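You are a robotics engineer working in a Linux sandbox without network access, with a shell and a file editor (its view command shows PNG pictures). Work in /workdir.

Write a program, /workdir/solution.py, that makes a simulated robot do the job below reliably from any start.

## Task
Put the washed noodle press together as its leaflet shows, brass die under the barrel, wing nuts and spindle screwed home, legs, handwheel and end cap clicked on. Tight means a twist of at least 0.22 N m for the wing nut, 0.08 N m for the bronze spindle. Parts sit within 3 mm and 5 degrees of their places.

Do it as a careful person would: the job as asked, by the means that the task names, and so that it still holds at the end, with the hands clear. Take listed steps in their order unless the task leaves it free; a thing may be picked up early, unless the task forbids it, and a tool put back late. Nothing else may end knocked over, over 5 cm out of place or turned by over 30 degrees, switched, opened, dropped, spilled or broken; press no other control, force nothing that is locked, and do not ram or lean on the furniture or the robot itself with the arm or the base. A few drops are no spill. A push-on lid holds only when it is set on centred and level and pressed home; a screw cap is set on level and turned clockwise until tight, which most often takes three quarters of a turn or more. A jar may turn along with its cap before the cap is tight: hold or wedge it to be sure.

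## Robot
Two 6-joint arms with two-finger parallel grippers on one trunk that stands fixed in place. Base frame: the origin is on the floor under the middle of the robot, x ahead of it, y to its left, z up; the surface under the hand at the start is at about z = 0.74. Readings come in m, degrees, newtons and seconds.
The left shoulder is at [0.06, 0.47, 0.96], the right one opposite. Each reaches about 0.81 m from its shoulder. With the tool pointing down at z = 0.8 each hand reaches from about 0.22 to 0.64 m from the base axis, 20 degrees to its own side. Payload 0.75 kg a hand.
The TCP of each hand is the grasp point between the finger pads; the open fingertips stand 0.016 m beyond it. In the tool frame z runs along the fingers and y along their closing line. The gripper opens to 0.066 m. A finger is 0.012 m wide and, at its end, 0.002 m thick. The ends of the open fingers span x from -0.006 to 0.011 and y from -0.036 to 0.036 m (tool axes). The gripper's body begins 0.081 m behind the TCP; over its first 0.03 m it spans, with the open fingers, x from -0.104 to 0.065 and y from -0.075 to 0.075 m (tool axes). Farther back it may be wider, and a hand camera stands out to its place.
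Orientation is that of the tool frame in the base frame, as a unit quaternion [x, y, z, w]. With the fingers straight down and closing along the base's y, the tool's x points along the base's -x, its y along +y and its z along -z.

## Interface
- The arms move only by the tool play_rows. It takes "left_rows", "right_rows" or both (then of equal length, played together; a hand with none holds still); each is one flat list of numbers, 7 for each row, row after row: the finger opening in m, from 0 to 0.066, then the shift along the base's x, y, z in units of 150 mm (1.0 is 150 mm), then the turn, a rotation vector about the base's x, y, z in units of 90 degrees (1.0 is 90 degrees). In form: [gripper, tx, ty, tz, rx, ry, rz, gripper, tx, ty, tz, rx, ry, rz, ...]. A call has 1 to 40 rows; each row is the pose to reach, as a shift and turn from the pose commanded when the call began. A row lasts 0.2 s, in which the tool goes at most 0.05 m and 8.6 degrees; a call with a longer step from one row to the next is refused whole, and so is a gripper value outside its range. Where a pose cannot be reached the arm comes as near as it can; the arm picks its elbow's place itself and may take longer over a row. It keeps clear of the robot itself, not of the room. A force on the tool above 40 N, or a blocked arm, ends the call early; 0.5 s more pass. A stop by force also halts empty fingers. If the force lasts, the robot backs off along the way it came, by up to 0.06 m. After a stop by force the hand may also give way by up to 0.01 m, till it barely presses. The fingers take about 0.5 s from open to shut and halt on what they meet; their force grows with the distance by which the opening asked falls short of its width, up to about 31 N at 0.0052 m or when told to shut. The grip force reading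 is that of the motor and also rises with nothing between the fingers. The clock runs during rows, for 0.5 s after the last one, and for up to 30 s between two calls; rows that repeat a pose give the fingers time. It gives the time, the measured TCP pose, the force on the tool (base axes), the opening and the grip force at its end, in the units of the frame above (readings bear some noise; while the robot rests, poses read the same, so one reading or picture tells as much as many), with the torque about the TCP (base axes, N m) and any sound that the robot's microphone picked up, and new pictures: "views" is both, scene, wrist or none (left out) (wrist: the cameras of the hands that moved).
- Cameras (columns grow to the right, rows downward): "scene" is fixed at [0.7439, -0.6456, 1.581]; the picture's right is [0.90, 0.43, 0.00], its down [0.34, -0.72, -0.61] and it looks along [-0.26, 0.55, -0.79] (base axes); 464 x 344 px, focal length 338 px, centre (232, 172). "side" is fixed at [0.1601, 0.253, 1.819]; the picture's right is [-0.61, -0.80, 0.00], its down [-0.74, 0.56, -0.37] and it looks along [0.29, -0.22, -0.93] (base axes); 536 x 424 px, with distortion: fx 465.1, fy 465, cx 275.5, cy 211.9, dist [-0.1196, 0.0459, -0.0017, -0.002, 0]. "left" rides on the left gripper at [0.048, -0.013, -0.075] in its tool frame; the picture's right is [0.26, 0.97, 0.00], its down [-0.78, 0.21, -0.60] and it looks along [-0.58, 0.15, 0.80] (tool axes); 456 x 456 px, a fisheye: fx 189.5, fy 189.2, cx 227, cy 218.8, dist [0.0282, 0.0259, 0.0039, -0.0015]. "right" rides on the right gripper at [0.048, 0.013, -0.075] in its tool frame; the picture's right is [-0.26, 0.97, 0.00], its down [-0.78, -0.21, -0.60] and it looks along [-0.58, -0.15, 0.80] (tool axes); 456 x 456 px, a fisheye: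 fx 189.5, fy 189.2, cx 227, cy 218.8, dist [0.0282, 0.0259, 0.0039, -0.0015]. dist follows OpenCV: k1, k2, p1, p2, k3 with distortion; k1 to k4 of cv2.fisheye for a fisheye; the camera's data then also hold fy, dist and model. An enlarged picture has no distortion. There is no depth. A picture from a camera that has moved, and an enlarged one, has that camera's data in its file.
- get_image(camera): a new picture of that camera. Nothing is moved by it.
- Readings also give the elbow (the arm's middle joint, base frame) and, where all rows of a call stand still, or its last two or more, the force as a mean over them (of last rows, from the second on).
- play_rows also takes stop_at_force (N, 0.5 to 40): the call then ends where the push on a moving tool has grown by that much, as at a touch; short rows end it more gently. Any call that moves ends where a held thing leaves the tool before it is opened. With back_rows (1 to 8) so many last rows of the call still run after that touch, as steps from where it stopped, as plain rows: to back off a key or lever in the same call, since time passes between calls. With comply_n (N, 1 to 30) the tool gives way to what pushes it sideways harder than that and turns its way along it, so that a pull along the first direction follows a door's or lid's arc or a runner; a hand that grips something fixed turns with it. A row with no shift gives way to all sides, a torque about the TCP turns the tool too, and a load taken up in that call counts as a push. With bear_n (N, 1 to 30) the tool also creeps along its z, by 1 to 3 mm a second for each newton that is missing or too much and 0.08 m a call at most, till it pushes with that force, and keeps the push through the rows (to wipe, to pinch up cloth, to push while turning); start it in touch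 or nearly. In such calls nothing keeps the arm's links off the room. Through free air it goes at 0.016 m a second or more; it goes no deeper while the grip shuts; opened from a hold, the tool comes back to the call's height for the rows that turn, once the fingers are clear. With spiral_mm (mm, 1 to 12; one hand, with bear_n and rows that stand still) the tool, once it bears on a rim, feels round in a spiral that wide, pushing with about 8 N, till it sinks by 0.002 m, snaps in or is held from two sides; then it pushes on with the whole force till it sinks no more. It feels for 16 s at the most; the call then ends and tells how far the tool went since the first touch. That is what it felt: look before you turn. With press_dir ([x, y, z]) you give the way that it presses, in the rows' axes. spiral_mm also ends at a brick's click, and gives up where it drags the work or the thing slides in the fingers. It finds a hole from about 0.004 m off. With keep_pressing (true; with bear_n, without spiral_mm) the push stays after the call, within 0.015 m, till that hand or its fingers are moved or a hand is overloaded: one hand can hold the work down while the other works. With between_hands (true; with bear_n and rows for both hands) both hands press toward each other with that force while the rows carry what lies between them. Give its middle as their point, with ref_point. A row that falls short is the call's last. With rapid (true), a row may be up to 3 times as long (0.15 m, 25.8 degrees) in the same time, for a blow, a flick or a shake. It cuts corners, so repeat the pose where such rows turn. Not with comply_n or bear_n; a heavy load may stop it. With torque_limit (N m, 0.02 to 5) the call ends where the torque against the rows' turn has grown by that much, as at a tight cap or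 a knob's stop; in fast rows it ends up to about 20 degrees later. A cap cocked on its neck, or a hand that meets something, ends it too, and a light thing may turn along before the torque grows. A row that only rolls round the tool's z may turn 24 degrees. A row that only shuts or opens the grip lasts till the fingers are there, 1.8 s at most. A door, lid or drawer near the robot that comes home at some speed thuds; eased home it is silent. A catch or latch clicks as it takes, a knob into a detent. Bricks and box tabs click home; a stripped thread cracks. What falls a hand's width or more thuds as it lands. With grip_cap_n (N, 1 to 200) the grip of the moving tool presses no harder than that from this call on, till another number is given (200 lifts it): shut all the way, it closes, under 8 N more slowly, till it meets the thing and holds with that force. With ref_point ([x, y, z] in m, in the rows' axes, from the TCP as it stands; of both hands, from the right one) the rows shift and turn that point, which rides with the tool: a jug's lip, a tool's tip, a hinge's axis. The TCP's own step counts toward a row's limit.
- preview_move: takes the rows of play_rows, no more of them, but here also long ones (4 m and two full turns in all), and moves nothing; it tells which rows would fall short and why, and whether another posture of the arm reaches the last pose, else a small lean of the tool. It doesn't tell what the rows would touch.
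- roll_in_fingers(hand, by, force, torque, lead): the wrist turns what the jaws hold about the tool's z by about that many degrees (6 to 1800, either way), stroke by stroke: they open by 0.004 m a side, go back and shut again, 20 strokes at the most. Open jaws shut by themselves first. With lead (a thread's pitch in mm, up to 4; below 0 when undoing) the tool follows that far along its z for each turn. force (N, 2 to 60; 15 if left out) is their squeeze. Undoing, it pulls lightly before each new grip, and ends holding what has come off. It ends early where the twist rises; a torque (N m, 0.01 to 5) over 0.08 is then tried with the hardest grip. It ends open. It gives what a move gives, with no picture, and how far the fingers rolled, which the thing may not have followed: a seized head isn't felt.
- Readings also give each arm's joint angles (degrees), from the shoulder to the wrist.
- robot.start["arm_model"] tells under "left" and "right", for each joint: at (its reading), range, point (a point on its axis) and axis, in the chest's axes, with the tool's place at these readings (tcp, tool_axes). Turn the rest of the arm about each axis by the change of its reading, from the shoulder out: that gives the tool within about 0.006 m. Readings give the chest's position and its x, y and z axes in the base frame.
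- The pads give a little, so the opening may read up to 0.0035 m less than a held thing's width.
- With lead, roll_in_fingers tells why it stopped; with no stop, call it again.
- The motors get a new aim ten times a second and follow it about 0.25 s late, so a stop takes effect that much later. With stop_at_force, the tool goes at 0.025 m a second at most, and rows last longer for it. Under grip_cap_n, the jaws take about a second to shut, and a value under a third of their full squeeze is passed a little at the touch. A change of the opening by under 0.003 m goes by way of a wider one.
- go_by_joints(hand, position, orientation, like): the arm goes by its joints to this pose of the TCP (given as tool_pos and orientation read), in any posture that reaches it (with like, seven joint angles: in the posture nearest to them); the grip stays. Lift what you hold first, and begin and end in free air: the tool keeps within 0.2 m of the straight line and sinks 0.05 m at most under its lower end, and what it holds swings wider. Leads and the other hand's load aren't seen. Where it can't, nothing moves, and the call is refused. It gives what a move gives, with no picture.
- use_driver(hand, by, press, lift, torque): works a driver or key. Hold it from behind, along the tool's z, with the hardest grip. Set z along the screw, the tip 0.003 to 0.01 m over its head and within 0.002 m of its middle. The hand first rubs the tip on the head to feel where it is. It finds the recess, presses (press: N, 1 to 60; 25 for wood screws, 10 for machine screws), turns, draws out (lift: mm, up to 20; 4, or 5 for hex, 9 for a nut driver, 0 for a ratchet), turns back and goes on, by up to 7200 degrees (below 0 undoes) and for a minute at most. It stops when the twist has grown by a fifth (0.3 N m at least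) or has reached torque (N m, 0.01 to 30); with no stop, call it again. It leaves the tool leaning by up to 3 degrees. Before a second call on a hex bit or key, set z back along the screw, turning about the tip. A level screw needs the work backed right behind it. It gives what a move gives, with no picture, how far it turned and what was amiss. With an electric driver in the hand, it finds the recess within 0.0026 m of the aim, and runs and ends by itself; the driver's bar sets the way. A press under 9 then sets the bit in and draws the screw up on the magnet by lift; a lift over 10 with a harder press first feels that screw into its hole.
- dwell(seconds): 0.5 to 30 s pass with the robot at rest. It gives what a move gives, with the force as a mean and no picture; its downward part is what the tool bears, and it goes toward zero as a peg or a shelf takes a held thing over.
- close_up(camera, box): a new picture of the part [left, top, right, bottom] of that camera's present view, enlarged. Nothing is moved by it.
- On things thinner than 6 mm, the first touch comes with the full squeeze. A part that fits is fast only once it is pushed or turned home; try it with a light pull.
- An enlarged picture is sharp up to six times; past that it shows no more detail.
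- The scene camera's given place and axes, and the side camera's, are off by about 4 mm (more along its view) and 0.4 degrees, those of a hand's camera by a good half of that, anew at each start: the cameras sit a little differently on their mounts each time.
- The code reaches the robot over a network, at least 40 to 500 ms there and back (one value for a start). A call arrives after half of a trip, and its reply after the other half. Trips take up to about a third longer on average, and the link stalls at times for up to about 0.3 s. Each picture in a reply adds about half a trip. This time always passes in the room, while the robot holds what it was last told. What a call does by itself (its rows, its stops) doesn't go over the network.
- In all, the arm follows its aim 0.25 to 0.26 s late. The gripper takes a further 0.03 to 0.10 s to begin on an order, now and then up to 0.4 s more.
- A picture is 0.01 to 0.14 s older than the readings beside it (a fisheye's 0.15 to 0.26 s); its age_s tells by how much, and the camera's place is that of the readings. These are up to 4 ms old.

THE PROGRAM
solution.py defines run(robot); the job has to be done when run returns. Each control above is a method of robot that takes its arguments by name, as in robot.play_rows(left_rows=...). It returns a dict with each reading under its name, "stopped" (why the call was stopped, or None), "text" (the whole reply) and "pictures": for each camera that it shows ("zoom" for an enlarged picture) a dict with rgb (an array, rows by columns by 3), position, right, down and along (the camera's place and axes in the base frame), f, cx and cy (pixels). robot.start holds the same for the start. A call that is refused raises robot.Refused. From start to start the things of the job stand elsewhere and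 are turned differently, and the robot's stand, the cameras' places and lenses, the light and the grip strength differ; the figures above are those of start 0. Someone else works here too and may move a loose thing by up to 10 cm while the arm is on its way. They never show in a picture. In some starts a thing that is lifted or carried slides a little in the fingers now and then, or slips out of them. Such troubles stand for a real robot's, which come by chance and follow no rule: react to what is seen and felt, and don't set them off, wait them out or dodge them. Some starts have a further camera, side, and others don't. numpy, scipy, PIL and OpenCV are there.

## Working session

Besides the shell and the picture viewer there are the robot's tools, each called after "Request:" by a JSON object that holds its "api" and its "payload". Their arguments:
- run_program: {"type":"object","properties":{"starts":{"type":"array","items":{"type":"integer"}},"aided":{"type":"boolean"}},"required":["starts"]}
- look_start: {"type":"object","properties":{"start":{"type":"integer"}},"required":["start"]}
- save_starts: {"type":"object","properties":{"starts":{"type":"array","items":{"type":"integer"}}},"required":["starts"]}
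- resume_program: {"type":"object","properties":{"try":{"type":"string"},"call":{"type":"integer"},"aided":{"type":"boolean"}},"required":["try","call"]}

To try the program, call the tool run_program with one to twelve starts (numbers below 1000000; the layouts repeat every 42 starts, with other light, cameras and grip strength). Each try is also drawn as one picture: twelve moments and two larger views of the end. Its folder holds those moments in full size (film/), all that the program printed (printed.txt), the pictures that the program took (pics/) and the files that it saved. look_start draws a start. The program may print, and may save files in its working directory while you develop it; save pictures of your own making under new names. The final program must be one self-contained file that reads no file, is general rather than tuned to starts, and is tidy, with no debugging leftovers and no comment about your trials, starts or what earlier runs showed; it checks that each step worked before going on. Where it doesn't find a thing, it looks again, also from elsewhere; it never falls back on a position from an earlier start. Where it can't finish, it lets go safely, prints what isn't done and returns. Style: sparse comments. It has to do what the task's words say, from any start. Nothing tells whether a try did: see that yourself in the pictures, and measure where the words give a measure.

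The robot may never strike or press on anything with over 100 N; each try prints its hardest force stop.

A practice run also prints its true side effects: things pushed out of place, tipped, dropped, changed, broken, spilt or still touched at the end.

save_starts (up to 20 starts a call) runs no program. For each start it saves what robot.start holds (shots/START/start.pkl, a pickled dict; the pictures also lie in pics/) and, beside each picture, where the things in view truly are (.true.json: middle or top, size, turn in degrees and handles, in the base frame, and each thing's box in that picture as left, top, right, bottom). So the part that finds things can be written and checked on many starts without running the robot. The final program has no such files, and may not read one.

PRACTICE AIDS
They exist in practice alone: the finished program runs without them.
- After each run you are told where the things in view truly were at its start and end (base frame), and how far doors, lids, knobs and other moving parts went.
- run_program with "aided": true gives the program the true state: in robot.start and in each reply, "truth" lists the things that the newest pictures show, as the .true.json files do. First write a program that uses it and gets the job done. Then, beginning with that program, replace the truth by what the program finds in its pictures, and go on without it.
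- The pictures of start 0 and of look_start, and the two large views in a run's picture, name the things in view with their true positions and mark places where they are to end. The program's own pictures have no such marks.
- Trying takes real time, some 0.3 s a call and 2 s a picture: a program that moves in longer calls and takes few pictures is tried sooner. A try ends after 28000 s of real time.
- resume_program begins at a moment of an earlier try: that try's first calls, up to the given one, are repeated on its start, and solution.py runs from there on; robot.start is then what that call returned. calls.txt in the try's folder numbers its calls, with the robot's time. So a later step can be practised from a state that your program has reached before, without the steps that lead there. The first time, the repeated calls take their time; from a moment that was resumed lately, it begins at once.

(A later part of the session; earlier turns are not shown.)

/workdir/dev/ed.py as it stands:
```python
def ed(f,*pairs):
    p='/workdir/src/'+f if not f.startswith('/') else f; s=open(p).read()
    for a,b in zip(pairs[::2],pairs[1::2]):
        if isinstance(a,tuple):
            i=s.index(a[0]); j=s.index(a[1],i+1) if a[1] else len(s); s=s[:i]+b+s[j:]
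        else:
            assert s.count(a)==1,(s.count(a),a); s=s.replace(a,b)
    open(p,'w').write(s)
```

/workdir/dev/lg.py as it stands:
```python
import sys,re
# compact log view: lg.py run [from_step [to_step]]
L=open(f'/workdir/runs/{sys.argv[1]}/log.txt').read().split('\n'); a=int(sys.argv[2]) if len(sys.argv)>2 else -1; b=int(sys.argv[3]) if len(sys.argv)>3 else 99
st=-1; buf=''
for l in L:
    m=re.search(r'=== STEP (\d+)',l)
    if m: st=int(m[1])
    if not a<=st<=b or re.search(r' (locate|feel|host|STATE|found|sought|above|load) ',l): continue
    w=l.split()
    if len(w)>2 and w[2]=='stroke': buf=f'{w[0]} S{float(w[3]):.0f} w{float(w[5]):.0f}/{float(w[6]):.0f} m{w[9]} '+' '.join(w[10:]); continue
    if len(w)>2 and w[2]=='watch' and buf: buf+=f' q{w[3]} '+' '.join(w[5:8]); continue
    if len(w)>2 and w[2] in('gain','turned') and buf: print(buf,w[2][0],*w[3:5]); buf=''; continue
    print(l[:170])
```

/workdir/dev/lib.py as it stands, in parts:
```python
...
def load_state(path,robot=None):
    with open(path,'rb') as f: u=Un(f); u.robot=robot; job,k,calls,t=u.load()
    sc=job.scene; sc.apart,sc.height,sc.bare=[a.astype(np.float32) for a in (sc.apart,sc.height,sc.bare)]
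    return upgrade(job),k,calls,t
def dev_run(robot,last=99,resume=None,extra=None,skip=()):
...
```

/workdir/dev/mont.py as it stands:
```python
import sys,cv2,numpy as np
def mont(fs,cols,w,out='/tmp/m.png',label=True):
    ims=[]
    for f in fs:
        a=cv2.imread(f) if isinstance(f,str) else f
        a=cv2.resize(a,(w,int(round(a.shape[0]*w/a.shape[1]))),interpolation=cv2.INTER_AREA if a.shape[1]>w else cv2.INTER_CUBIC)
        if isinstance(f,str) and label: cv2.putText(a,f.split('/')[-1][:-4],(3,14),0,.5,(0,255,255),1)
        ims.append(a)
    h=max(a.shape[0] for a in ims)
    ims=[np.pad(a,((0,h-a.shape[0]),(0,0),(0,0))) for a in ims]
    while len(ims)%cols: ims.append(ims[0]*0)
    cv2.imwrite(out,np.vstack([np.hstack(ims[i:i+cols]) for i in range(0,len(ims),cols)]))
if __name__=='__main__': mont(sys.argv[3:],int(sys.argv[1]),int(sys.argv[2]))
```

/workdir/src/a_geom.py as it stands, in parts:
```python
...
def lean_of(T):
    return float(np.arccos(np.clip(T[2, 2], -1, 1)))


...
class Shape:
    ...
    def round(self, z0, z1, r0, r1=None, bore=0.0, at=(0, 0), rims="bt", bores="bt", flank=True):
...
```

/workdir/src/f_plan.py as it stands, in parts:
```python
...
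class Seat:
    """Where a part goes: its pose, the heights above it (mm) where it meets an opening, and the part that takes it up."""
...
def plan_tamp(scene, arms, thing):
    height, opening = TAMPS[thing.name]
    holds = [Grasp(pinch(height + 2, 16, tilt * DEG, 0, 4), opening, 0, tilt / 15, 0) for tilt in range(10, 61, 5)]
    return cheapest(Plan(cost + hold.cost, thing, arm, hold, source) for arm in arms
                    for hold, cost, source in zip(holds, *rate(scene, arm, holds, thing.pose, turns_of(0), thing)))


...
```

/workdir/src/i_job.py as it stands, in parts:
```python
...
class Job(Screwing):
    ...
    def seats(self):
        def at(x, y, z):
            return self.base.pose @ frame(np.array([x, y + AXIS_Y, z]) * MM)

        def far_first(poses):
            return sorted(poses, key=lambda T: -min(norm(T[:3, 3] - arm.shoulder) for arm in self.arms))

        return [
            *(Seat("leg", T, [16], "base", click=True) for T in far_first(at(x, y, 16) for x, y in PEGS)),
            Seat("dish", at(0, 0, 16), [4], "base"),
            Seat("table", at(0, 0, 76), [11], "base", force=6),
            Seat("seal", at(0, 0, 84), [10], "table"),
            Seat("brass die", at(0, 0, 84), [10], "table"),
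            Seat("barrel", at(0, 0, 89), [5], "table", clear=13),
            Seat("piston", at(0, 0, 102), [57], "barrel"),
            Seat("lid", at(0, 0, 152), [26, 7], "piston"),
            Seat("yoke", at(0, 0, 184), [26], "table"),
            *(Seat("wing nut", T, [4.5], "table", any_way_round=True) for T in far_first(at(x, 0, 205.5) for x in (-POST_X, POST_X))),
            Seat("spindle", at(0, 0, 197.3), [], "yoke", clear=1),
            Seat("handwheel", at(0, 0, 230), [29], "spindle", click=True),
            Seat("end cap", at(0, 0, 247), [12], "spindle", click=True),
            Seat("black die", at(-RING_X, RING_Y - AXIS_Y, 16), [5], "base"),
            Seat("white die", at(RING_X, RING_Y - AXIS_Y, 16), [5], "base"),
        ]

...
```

```bash
cd /workdir; cat dev/stub.py; cat > solution.py <<'E'
import sys; sys.path.insert(0,'/workdir/dev')
import lib
from lib import *
_init=Seat.__init__
def init(s,*a,**k):
    _init(s,*a,**k)
    if s.click: s.force=0
Seat.__init__=init
def run(robot): dev_run(robot)
E
cd dev; OMP_NUM_THREADS=1 python3 - <<'E'
from lib import *
for s in (7,8,9,10,11,14,16):
  for k in (1,2,3,4,16,17):
    job,_,_,_=load_state(f'/workdir/runs/034_start{s}/state_{k+2*(s==11)}.pkl')
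    th=job.scene.things[-1]; th=[t for t in job.scene.things if t.fitted and t.name in TAMPS][-1]
    p=plan_tamp(job.scene,job.arms,th); print(s,th.name,f'{p.cost:.1f}',p.arm and p.arm.hand,p.grasp and round(180-lean_of(p.grasp.pose)/DEG),end=' | ')
  print()
E
```

```text
import sys; sys.path.insert(0,'/workdir/dev')
from lib import *
def run(robot):
    dev_run(robot)
7 leg 7.4 right 40 | 7 leg 6.7 left 35 | 7 leg 4.9 right 15 | 7 leg 4.5 left 10 | 7 handwheel 6.6 left 40 | 7 end cap 6.7 left 40 | 
8 leg 8.0 left 45 | 8 leg 6.0 left 30 | 8 leg 5.3 left 20 | 8 leg 4.5 left 10 | 8 handwheel 6.3 left 35 | 8 end cap 6.4 left 35 | 
9 leg 8.1 right 45 | 9 leg 6.6 right 35 | 9 leg 5.0 right 15 | 9 leg 4.5 right 10 | 9 handwheel 6.4 right 35 | 9 end cap 6.6 right 40 | 
10 leg 6.1 right 30 | 10 leg 6.1 left 30 | 10 leg 5.0 right 15 | 10 leg 5.0 left 15 | 10 handwheel 7.1 left 45 | 10 end cap 7.4 right 50 | 
11 leg 5.5 left 20 | 11 leg 5.3 right 20 | 11 leg 4.6 left 10 | 11 leg 4.6 right 10 | 11 handwheel 6.7 left 40 | 11 end cap 6.8 left 40 | 
14 leg 9.3 left 50 | 14 leg 7.1 right 40 | 14 leg 6.5 left 35 | 14 leg 5.7 right 25 | 14 handwheel 8.2 right 55 | 14 end cap 8.6 right 55 | 
16 leg 5.9 left 25 | 16 leg 4.9 left 15 | 16 leg 4.5 left 10 | 16 leg 4.6 left 10 | 16 handwheel 5.3 left 20 | 16 end cap 5.4 left 20 | 
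```

Request:
{"api": "run_program", "payload": {"starts": [2,13,18]}}

```text
start 2: the program ran to its end; ended at 2758 s after 1365 calls; force stops 0; side effects: none; picture: runs/035_start2/film.png
truly, at the start (base frame, m): green press base middle [0.524, 0.028, 0.756], turned -94.0 degrees; white catch dish middle [0.36, 0.377, 0.754], turned 104.0 degrees; press table middle [0.53, 0.288, 0.807], turned -95.0 degrees; brass die middle [0.303, -0.131, 0.749], turned -155.0 degrees; black die middle [0.343, 0.016, 0.749], turned 101.0 degrees; white die middle [0.326, -0.064, 0.749], turned -1.0 degrees; orange seal middle [0.328, 0.122, 0.752], turned -115.0 degrees; steel barrel middle [0.319, 0.252, 0.775], turned -97.0 degrees; cream piston middle [0.409, -0.165, 0.778], turned 88.0 degrees; blue barrel lid middle [0.518, -0.178, 0.748], turned 174.0 degrees; green yoke middle [0.603, -0.216, 0.747], turned -93.0 degrees; steel leg middle [0.441, 0.376, 0.775], turned 1.0 degrees; steel leg middle [0.44, 0.322, 0.775], turned -90.0 degrees; steel leg middle [0.427, 0.167, 0.775], turned -89.0 degrees; steel leg middle [0.406, 0.22, 0.775], turned 60.0 degrees; wing nut middle [0.669, -0.157, 0.749], turned -91.0 degrees
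truly, at the end (base frame, m): green press base middle [0.524, 0.028, 0.756], turned -94.0 degrees; white catch dish middle [0.555, 0.026, 0.77], turned -15.0 degrees; press table middle [0.554, 0.026, 0.883], turned 86.0 degrees; brass die middle [0.554, 0.026, 0.833], turned -59.0 degrees; black die middle [0.472, 0.071, 0.765], turned -143.0 degrees; white die middle [0.466, -0.008, 0.765], turned 55.0 degrees; orange seal middle [0.554, 0.026, 0.826], turned 31.0 degrees; steel barrel middle [0.554, 0.026, 0.864], turned -30.0 degrees; cream piston middle [0.553, 0.026, 0.88], turned 130.0 degrees; blue barrel lid middle [0.554, 0.026, 0.901], turned -89.0 degrees; green yoke middle [0.555, 0.026, 0.931], turned -94.0 degrees; steel leg middle [0.595, 0.104, 0.792], turned 76.0 degrees; steel leg middle [0.523, 0.108, 0.792], turned -63.0 degrees; steel leg middle [0.585, -0.056, 0.792], turned -153.0 degrees; steel leg middle [0.513, -0.051, 0.792], turned -65.0 degrees; wing nut middle [0.558, 0.084, 0.947], turned -75.0 degrees
dish: it is not where it was
spindle: it did not go in
ok calls 1365 t 2758 real 2115 cpu 229

start 13: the program ran to its end; ended at 2336 s after 1280 calls; force stops 0; side effects: none; picture: runs/035_start13/film.png
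truly, at the start (base frame, m): green press base middle [0.495, -0.058, 0.756], turned -90.0 degrees; white catch dish middle [0.318, 0.269, 0.754], turned -161.0 degrees; press table middle [0.532, 0.208, 0.807], turned -90.0 degrees; brass die middle [0.311, -0.018, 0.749], turned -35.0 degrees; black die middle [0.352, -0.119, 0.749], turned -67.0 degrees; white die middle [0.321, -0.274, 0.749], turned -159.0 degrees; orange seal middle [0.325, 0.062, 0.752], turned -90.0 degrees; steel barrel middle [0.311, 0.145, 0.775], turned -19.0 degrees; cream piston middle [0.475, -0.214, 0.778], turned -105.0 degrees; blue barrel lid middle [0.482, -0.296, 0.748], turned -15.0 degrees; green yoke middle [0.665, -0.254, 0.747], turned -86.0 degrees; steel leg middle [0.404, 0.296, 0.775], turned 19.0 degrees; steel leg middle [0.417, 0.171, 0.775], turned -107.0 degrees; steel leg middle [0.484, 0.081, 0.775], turned -109.0 degrees; steel leg middle [0.383, 0.074, 0.775], turned -88.0 degrees; wing nut middle [0.64, -0.103, 0.749], turned -145.0 degrees
truly, at the end (base frame, m): green press base middle [0.495, -0.058, 0.756], turned -90.0 degrees; white catch dish middle [0.525, -0.059, 0.77], turned 39.0 degrees; press table middle [0.525, -0.058, 0.883], turned 90.0 degrees; brass die middle [0.525, -0.059, 0.833], turned -175.0 degrees; black die middle [0.44, -0.018, 0.765], turned -28.0 degrees; white die middle [0.441, -0.098, 0.765], turned -29.0 degrees; orange seal middle [0.525, -0.058, 0.826], turned 160.0 degrees; steel barrel middle [0.525, -0.058, 0.864], turned -20.0 degrees; cream piston middle [0.525, -0.059, 0.88], turned 154.0 degrees; blue barrel lid middle [0.525, -0.059, 0.901], turned -56.0 degrees; green yoke middle [0.526, -0.059, 0.931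], turned -90.0 degrees; steel leg middle [0.561, -0.138, 0.792], turned -11.0 degrees; steel leg middle [0.489, -0.138, 0.792], turned -134.0 degrees; steel leg middle [0.561, 0.022, 0.792], turned -179.0 degrees; steel leg middle [0.489, 0.022, 0.792], turned -118.0 degrees; wing nut middle [0.525, 0.0, 0.947], turned -87.0 degrees
ok calls 1280 t 2336 real 1859 cpu 220

start 18: the program ran to its end; ended at 2091 s after 1206 calls; force stops 0; side effects: none; picture: runs/035_start18/film.png
truly, at the start (base frame, m): green press base middle [0.481, -0.004, 0.756], turned -5.0 degrees; white catch dish middle [0.344, 0.284, 0.754], turned -113.0 degrees; press table middle [0.656, 0.318, 0.807], turned 177.0 degrees; brass die middle [0.306, -0.074, 0.749], turned -108.0 degrees; black die middle [0.306, 0.043, 0.749], turned 155.0 degrees; white die middle [0.327, -0.183, 0.749], turned -154.0 degrees; orange seal middle [0.314, 0.131, 0.752], turned -99.0 degrees; steel barrel middle [0.614, 0.172, 0.775], turned -16.0 degrees; cream piston middle [0.321, -0.283, 0.778], turned -7.0 degrees; blue barrel lid middle [0.473, -0.177, 0.748], turned -40.0 degrees; green yoke middle [0.572, -0.212, 0.747], turned -86.0 degrees; steel leg middle [0.494, 0.358, 0.775], turned -120.0 degrees; steel leg middle [0.472, 0.276, 0.775], turned -126.0 degrees; steel leg middle [0.407, 0.121, 0.775], turned -62.0 degrees; steel leg middle [0.501, 0.117, 0.775], turned -88.0 degrees; wing nut middle [0.635, -0.18, 0.749], turned 75.0 degrees
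truly, at the end (base frame, m): green press base middle [0.481, -0.004, 0.756], turned -5.0 degrees; white catch dish middle [0.484, 0.027, 0.77], turned -40.0 degrees; press table middle [0.484, 0.026, 0.883], turned -5.0 degrees; brass die middle [0.484, 0.026, 0.833], turned -134.0 degrees; black die middle [0.437, -0.054, 0.765], turned -179.0 degrees; white die middle [0.517, -0.061, 0.765], turned 131.0 degrees; orange seal middle [0.484, 0.026, 0.826], turned -43.0 degrees; steel barrel middle [0.483, 0.026, 0.864], turned -32.0 degrees; cream piston middle [0.484, 0.027, 0.88], turned -84.0 degrees; blue barrel lid middle [0.484, 0.027, 0.901], turned -136.0 degrees; green yoke middle [0.484, 0.026, 0.931], turned 175.0 degrees; steel leg middle [0.408, 0.069, 0.792], turned -106.0 degrees; steel leg middle [0.401, -0.003, 0.792], turned -153.0 degrees; steel leg middle [0.561, -0.017, 0.792], turned -77.0 degrees; steel leg middle [0.567, 0.055, 0.792], turned -134.0 degrees; wing nut middle [0.541, 0.021, 0.947], turned -2.0 degrees
ok calls 1206 t 2091 real 1643 cpu 143
```

```bash
cd /workdir; for s in 2 13 18; do grep -E "TAMP|pressed|heard|TROUBLE|seen at|=== STEP (0|4|12|13|14|15|16|17) " runs/035_start$s/log.txt | cut -d' ' -f3- | cut -c1-44 | sed -e 's/pressed \([0-9]*\).*/p\1/' -e 's/seen at \[\([^ ]* [^ ]* [^ ]*\).*/seen(\1)/' -e 's/>> heard://' -e 's/=== STEP/\n/' | tr -s ' ' | tr '\n' ' ' ; echo; echo; done; python3 dev/lg.py 035_start2 14 14 | head -30
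```

```text
  0 leg seen(0.9 0.5 1.4) TAMP 6.48 right 35.00  snap p6 seen(1.6 -0.8 0.1) TAMP 6.06 left 30.00  snap p6 seen(0.6 -0.8 1.2) TAMP 5.36 right 20.00  snap p6 seen(0.3 -0.1 0.1) TAMP 4.97 left 15.00  snap p6   4 dish TROUBLE Setback('it is not where it was') si seen(0.6 -0.6 0.9) p6 seen(-0.4 0.1 0.0) seen(-1.3 -0.5 2.5) seen(0.5 -0.3 0.6) seen(-0.2 0.8 0.4) seen(1.2 -0.8 0.5) seen(0.5 0.2 1.0) seen(-0.1 1.1 1.1)   12 wing nut seen(-0.4 -0.5 -0.3)   13 wing nut seen(-0.5 -0.1 -0.1)   14 spindle seen(-0.2 1.4 4.2) TROUBLE Setback('it did not go in') put<set_ seen(0.7 -0.5 0.0)   15 handwheel  snap   16 end cap seen(1.3 -1.0 0.7) TAMP 7.27 left 45.00 p6  snap p11   17 black die seen(0.6 -0.6 -0.1) seen(-0.3 -0.2 1.0) 

  0 leg seen(1.2 -1.1 0.4) TAMP 6.56 left 35.00  snap p6  snap seen(0.1 0.0 0.2) seen(0.2 1.2 -0.2) TAMP 5.03 right 15.00  snap p6 seen(2.0 1.4 -0.4)  snap   4 dish seen(0.1 -1.3 1.0) p6 seen(-0.1 0.4 0.6) seen(-0.1 0.7 2.7) seen(0.9 -0.3 1.4) seen(-0.4 0.6 -0.5) seen(0.3 0.9 0.9) seen(0.1 0.5 0.5) seen(0.3 1.0 -0.5)   12 wing nut seen(0.2 -0.5 -0.7)   13 wing nut seen(-0.4 0.4 -0.4)   14 spindle seen(0.7 -0.3 -0.6)   15 handwheel seen(-0.4 -0.0 4.1) TAMP 6.24 right 30.00  snap   16 end cap seen(0.6 0.5 3.4) TAMP 6.32 right 35.00 p6  snap p11   17 black die seen(-0.1 0.4 0.3) seen(0.8 -0.2 0.0) 

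  0 leg  snap seen(1.0 0.6 0.4) seen(1.2 -0.7 1.0)  snap  snap seen(-0.1 -0.2 -0.0) TAMP 4.50 left 10.00  snap p6   4 dish seen(0.4 -0.2 -0.3) p6 seen(0.6 0.2 0.2) seen(0.4 -0.0 2.0) seen(0.7 0.6 4.1) seen(-0.4 0.5 -0.1) seen(0.4 1.4 2.1) seen(1.7 0.2 1.1) seen(0.1 0.7 -0.8)   12 wing nut seen(0.7 0.4 -0.5)   13 wing nut seen(-0.1 0.6 0.0)   14 spindle seen(0.6 -0.2 -0.1)   15 handwheel  snap   16 end cap seen(1.2 0.7 1.1) TAMP 6.22 left 30.00 p6  snap p11   17 black die seen(0.5 0.5 0.4) seen(0.8 0.6 0.4) 

1069 2168s === STEP 14 spindle
1069 2168s PLAN spindle right 5.78 seat tilt 50.00 [0.341 -0.197] [0.558 0.026]
1074 2188s sight spindle 0.79 129 [-2.6 -1.8 1.5 -0.1 0.2 0.0]
1077 2192s sight spindle 0.72 129 [-0.2 0.3 -0.1 -0.0 0.1 -0.0]
1078 2194s at grasp [-0.2 -0.1 -0.5 -0.0 -0.1 0.1]
1079 2196s width 28.70 33.00
1086 2210s hover [0.1 -4.9 -12.9 0.8 -0.6 -0.1] -2.49
1090 2214s hover [-0.8 -1.1 -10.2 0.4 -0.7 -0.1] -2.57
1094 2221s lowered -1.50 [-0.4 1.2 4.4 0.3 -0.2 0.0]
1094 2221s inside 4.35 False
1097 2223s seen at [-0.2 1.4 4.2 0.1 -0.1 -0.1]
1097 2223s TROUBLE Setback('it did not go in') put<set_down<advance<complete
1103 2230s hover [-0.4 -2.5 -17.4 -0.3 0.4 0.0] -2.63
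1107 2234s hover [0.1 -1.1 -17.0 -0.6 0.2 0.0] -2.66
1110 2240s lowered -1.50 [-0.1 0.6 0.7 0.4 -0.4 0.2]
1110 2240s inside 0.70 False
1113 2242s seen at [0.7 -0.5 0.0 -0.4 -0.2 -0.0]
1118 2249s inspect spindle 0.77 125 [0.4 -0.2 -0.1 -0.6 0.2 -0.0]
1118 2249s SWING left 57.50 95.70
1124 2269s watch 0.79 131 [0.0 -0.7 15.5] 46.37
1128 2274s watch 0.72 132 [-0.0 -0.8 15.4] 46.37
1132 2279s watch 0.72 121 [0.2 -0.2 15.2] 46.37
1136 2286s watch 0.77 123 [0.2 0.1 15.3] 46.37
1142 S96 w30/30 m0.09 [0.2 0.0 -3.5] q0.69 [0.2 0.2 13.2] t 0.53 0
1153 S96 w29/29 m0.05 [0.5 0.3 -2.1] q0.71 [0.2 0.1 10.9] t 1.06 0
1164 S95 w29/29 m0.01 [1.0 1.6 -2.9] q0.74 [0.3 0.2 8.8] t 1.59 0
1175 S96 w29/29 m0.06 [0.9 1.3 -1.7] q0.79 [0.2 0.1 6.7] t 2.12 0
1186 S95 w29/29 m-0.02 [0.5 -0.5 -1.1] q0.73 [0.3 0.1 4.5] t 2.65 0
1197 S96 w29/29 m0.11 [1.1 1.5 -3.6] q0.71 [0.3 0.1 2.4] t 3.18 0
1208 S95 w29/29 m0.03 [0.5 1.2 -3.3] q0.80 [0.3 0.1 0.2] t 3.71 0
```

View /workdir/runs/035_start2/film.png

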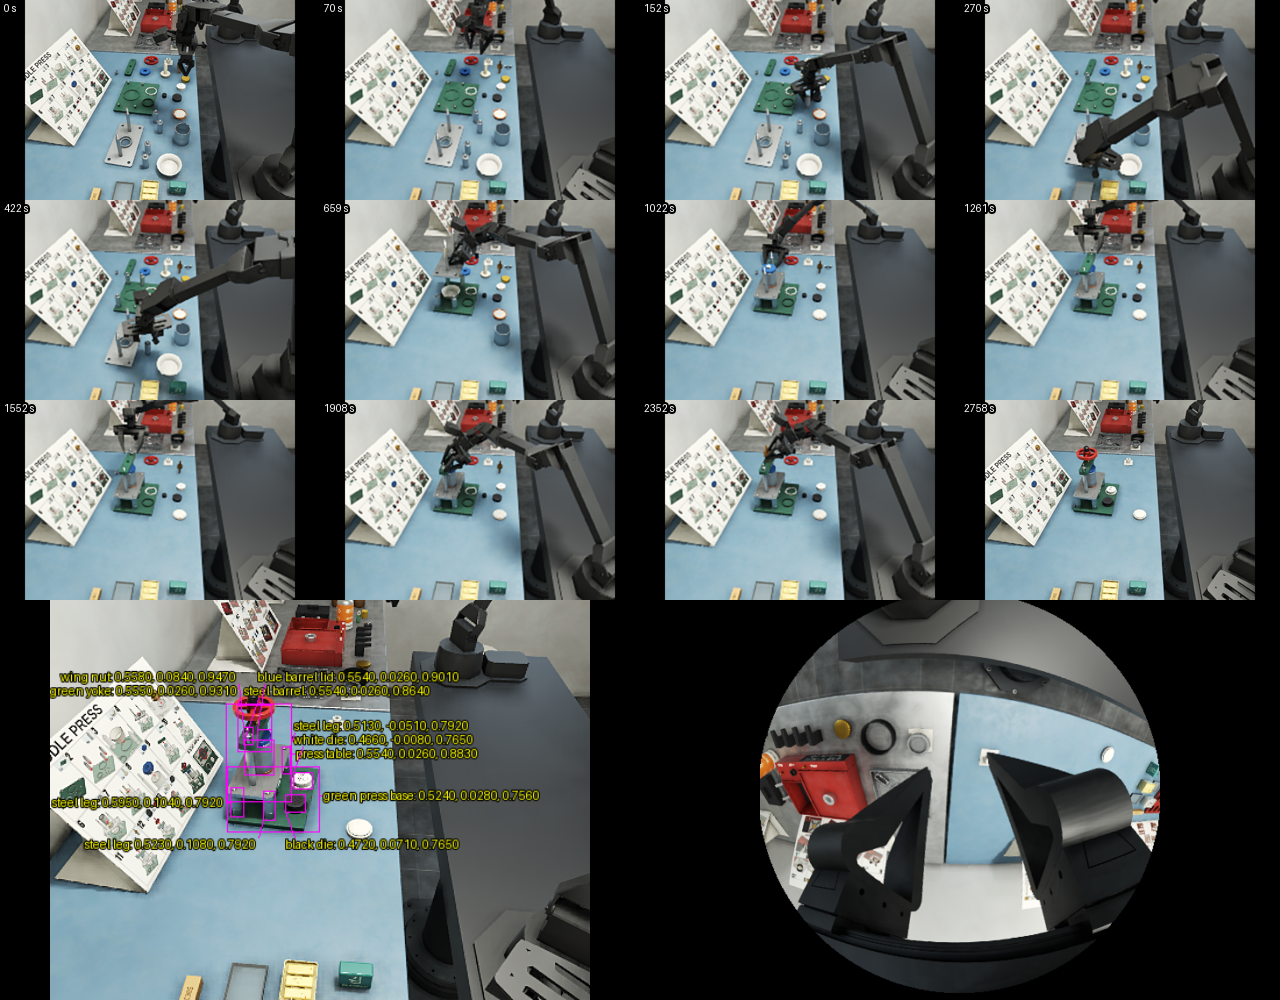

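```bash
cd /workdir; PYTHONPATH=dev python3 - <<'E'
from ed import ed
ed('i_job.py','Seat("spindle", at(0, 0, 197.3), [], "yoke", clear=1)','Seat("spindle", at(0, 0, 197.3), [4.5], "yoke")')
E
cp dev/stub.py solution.py; rm -rf bak/src_e; cp -r src bak/src_e; df -h /workdir | tail -1; du -sh runs
```

```text
/dev/vda        252G   11G   71G  13% /
8.5G	runs
```

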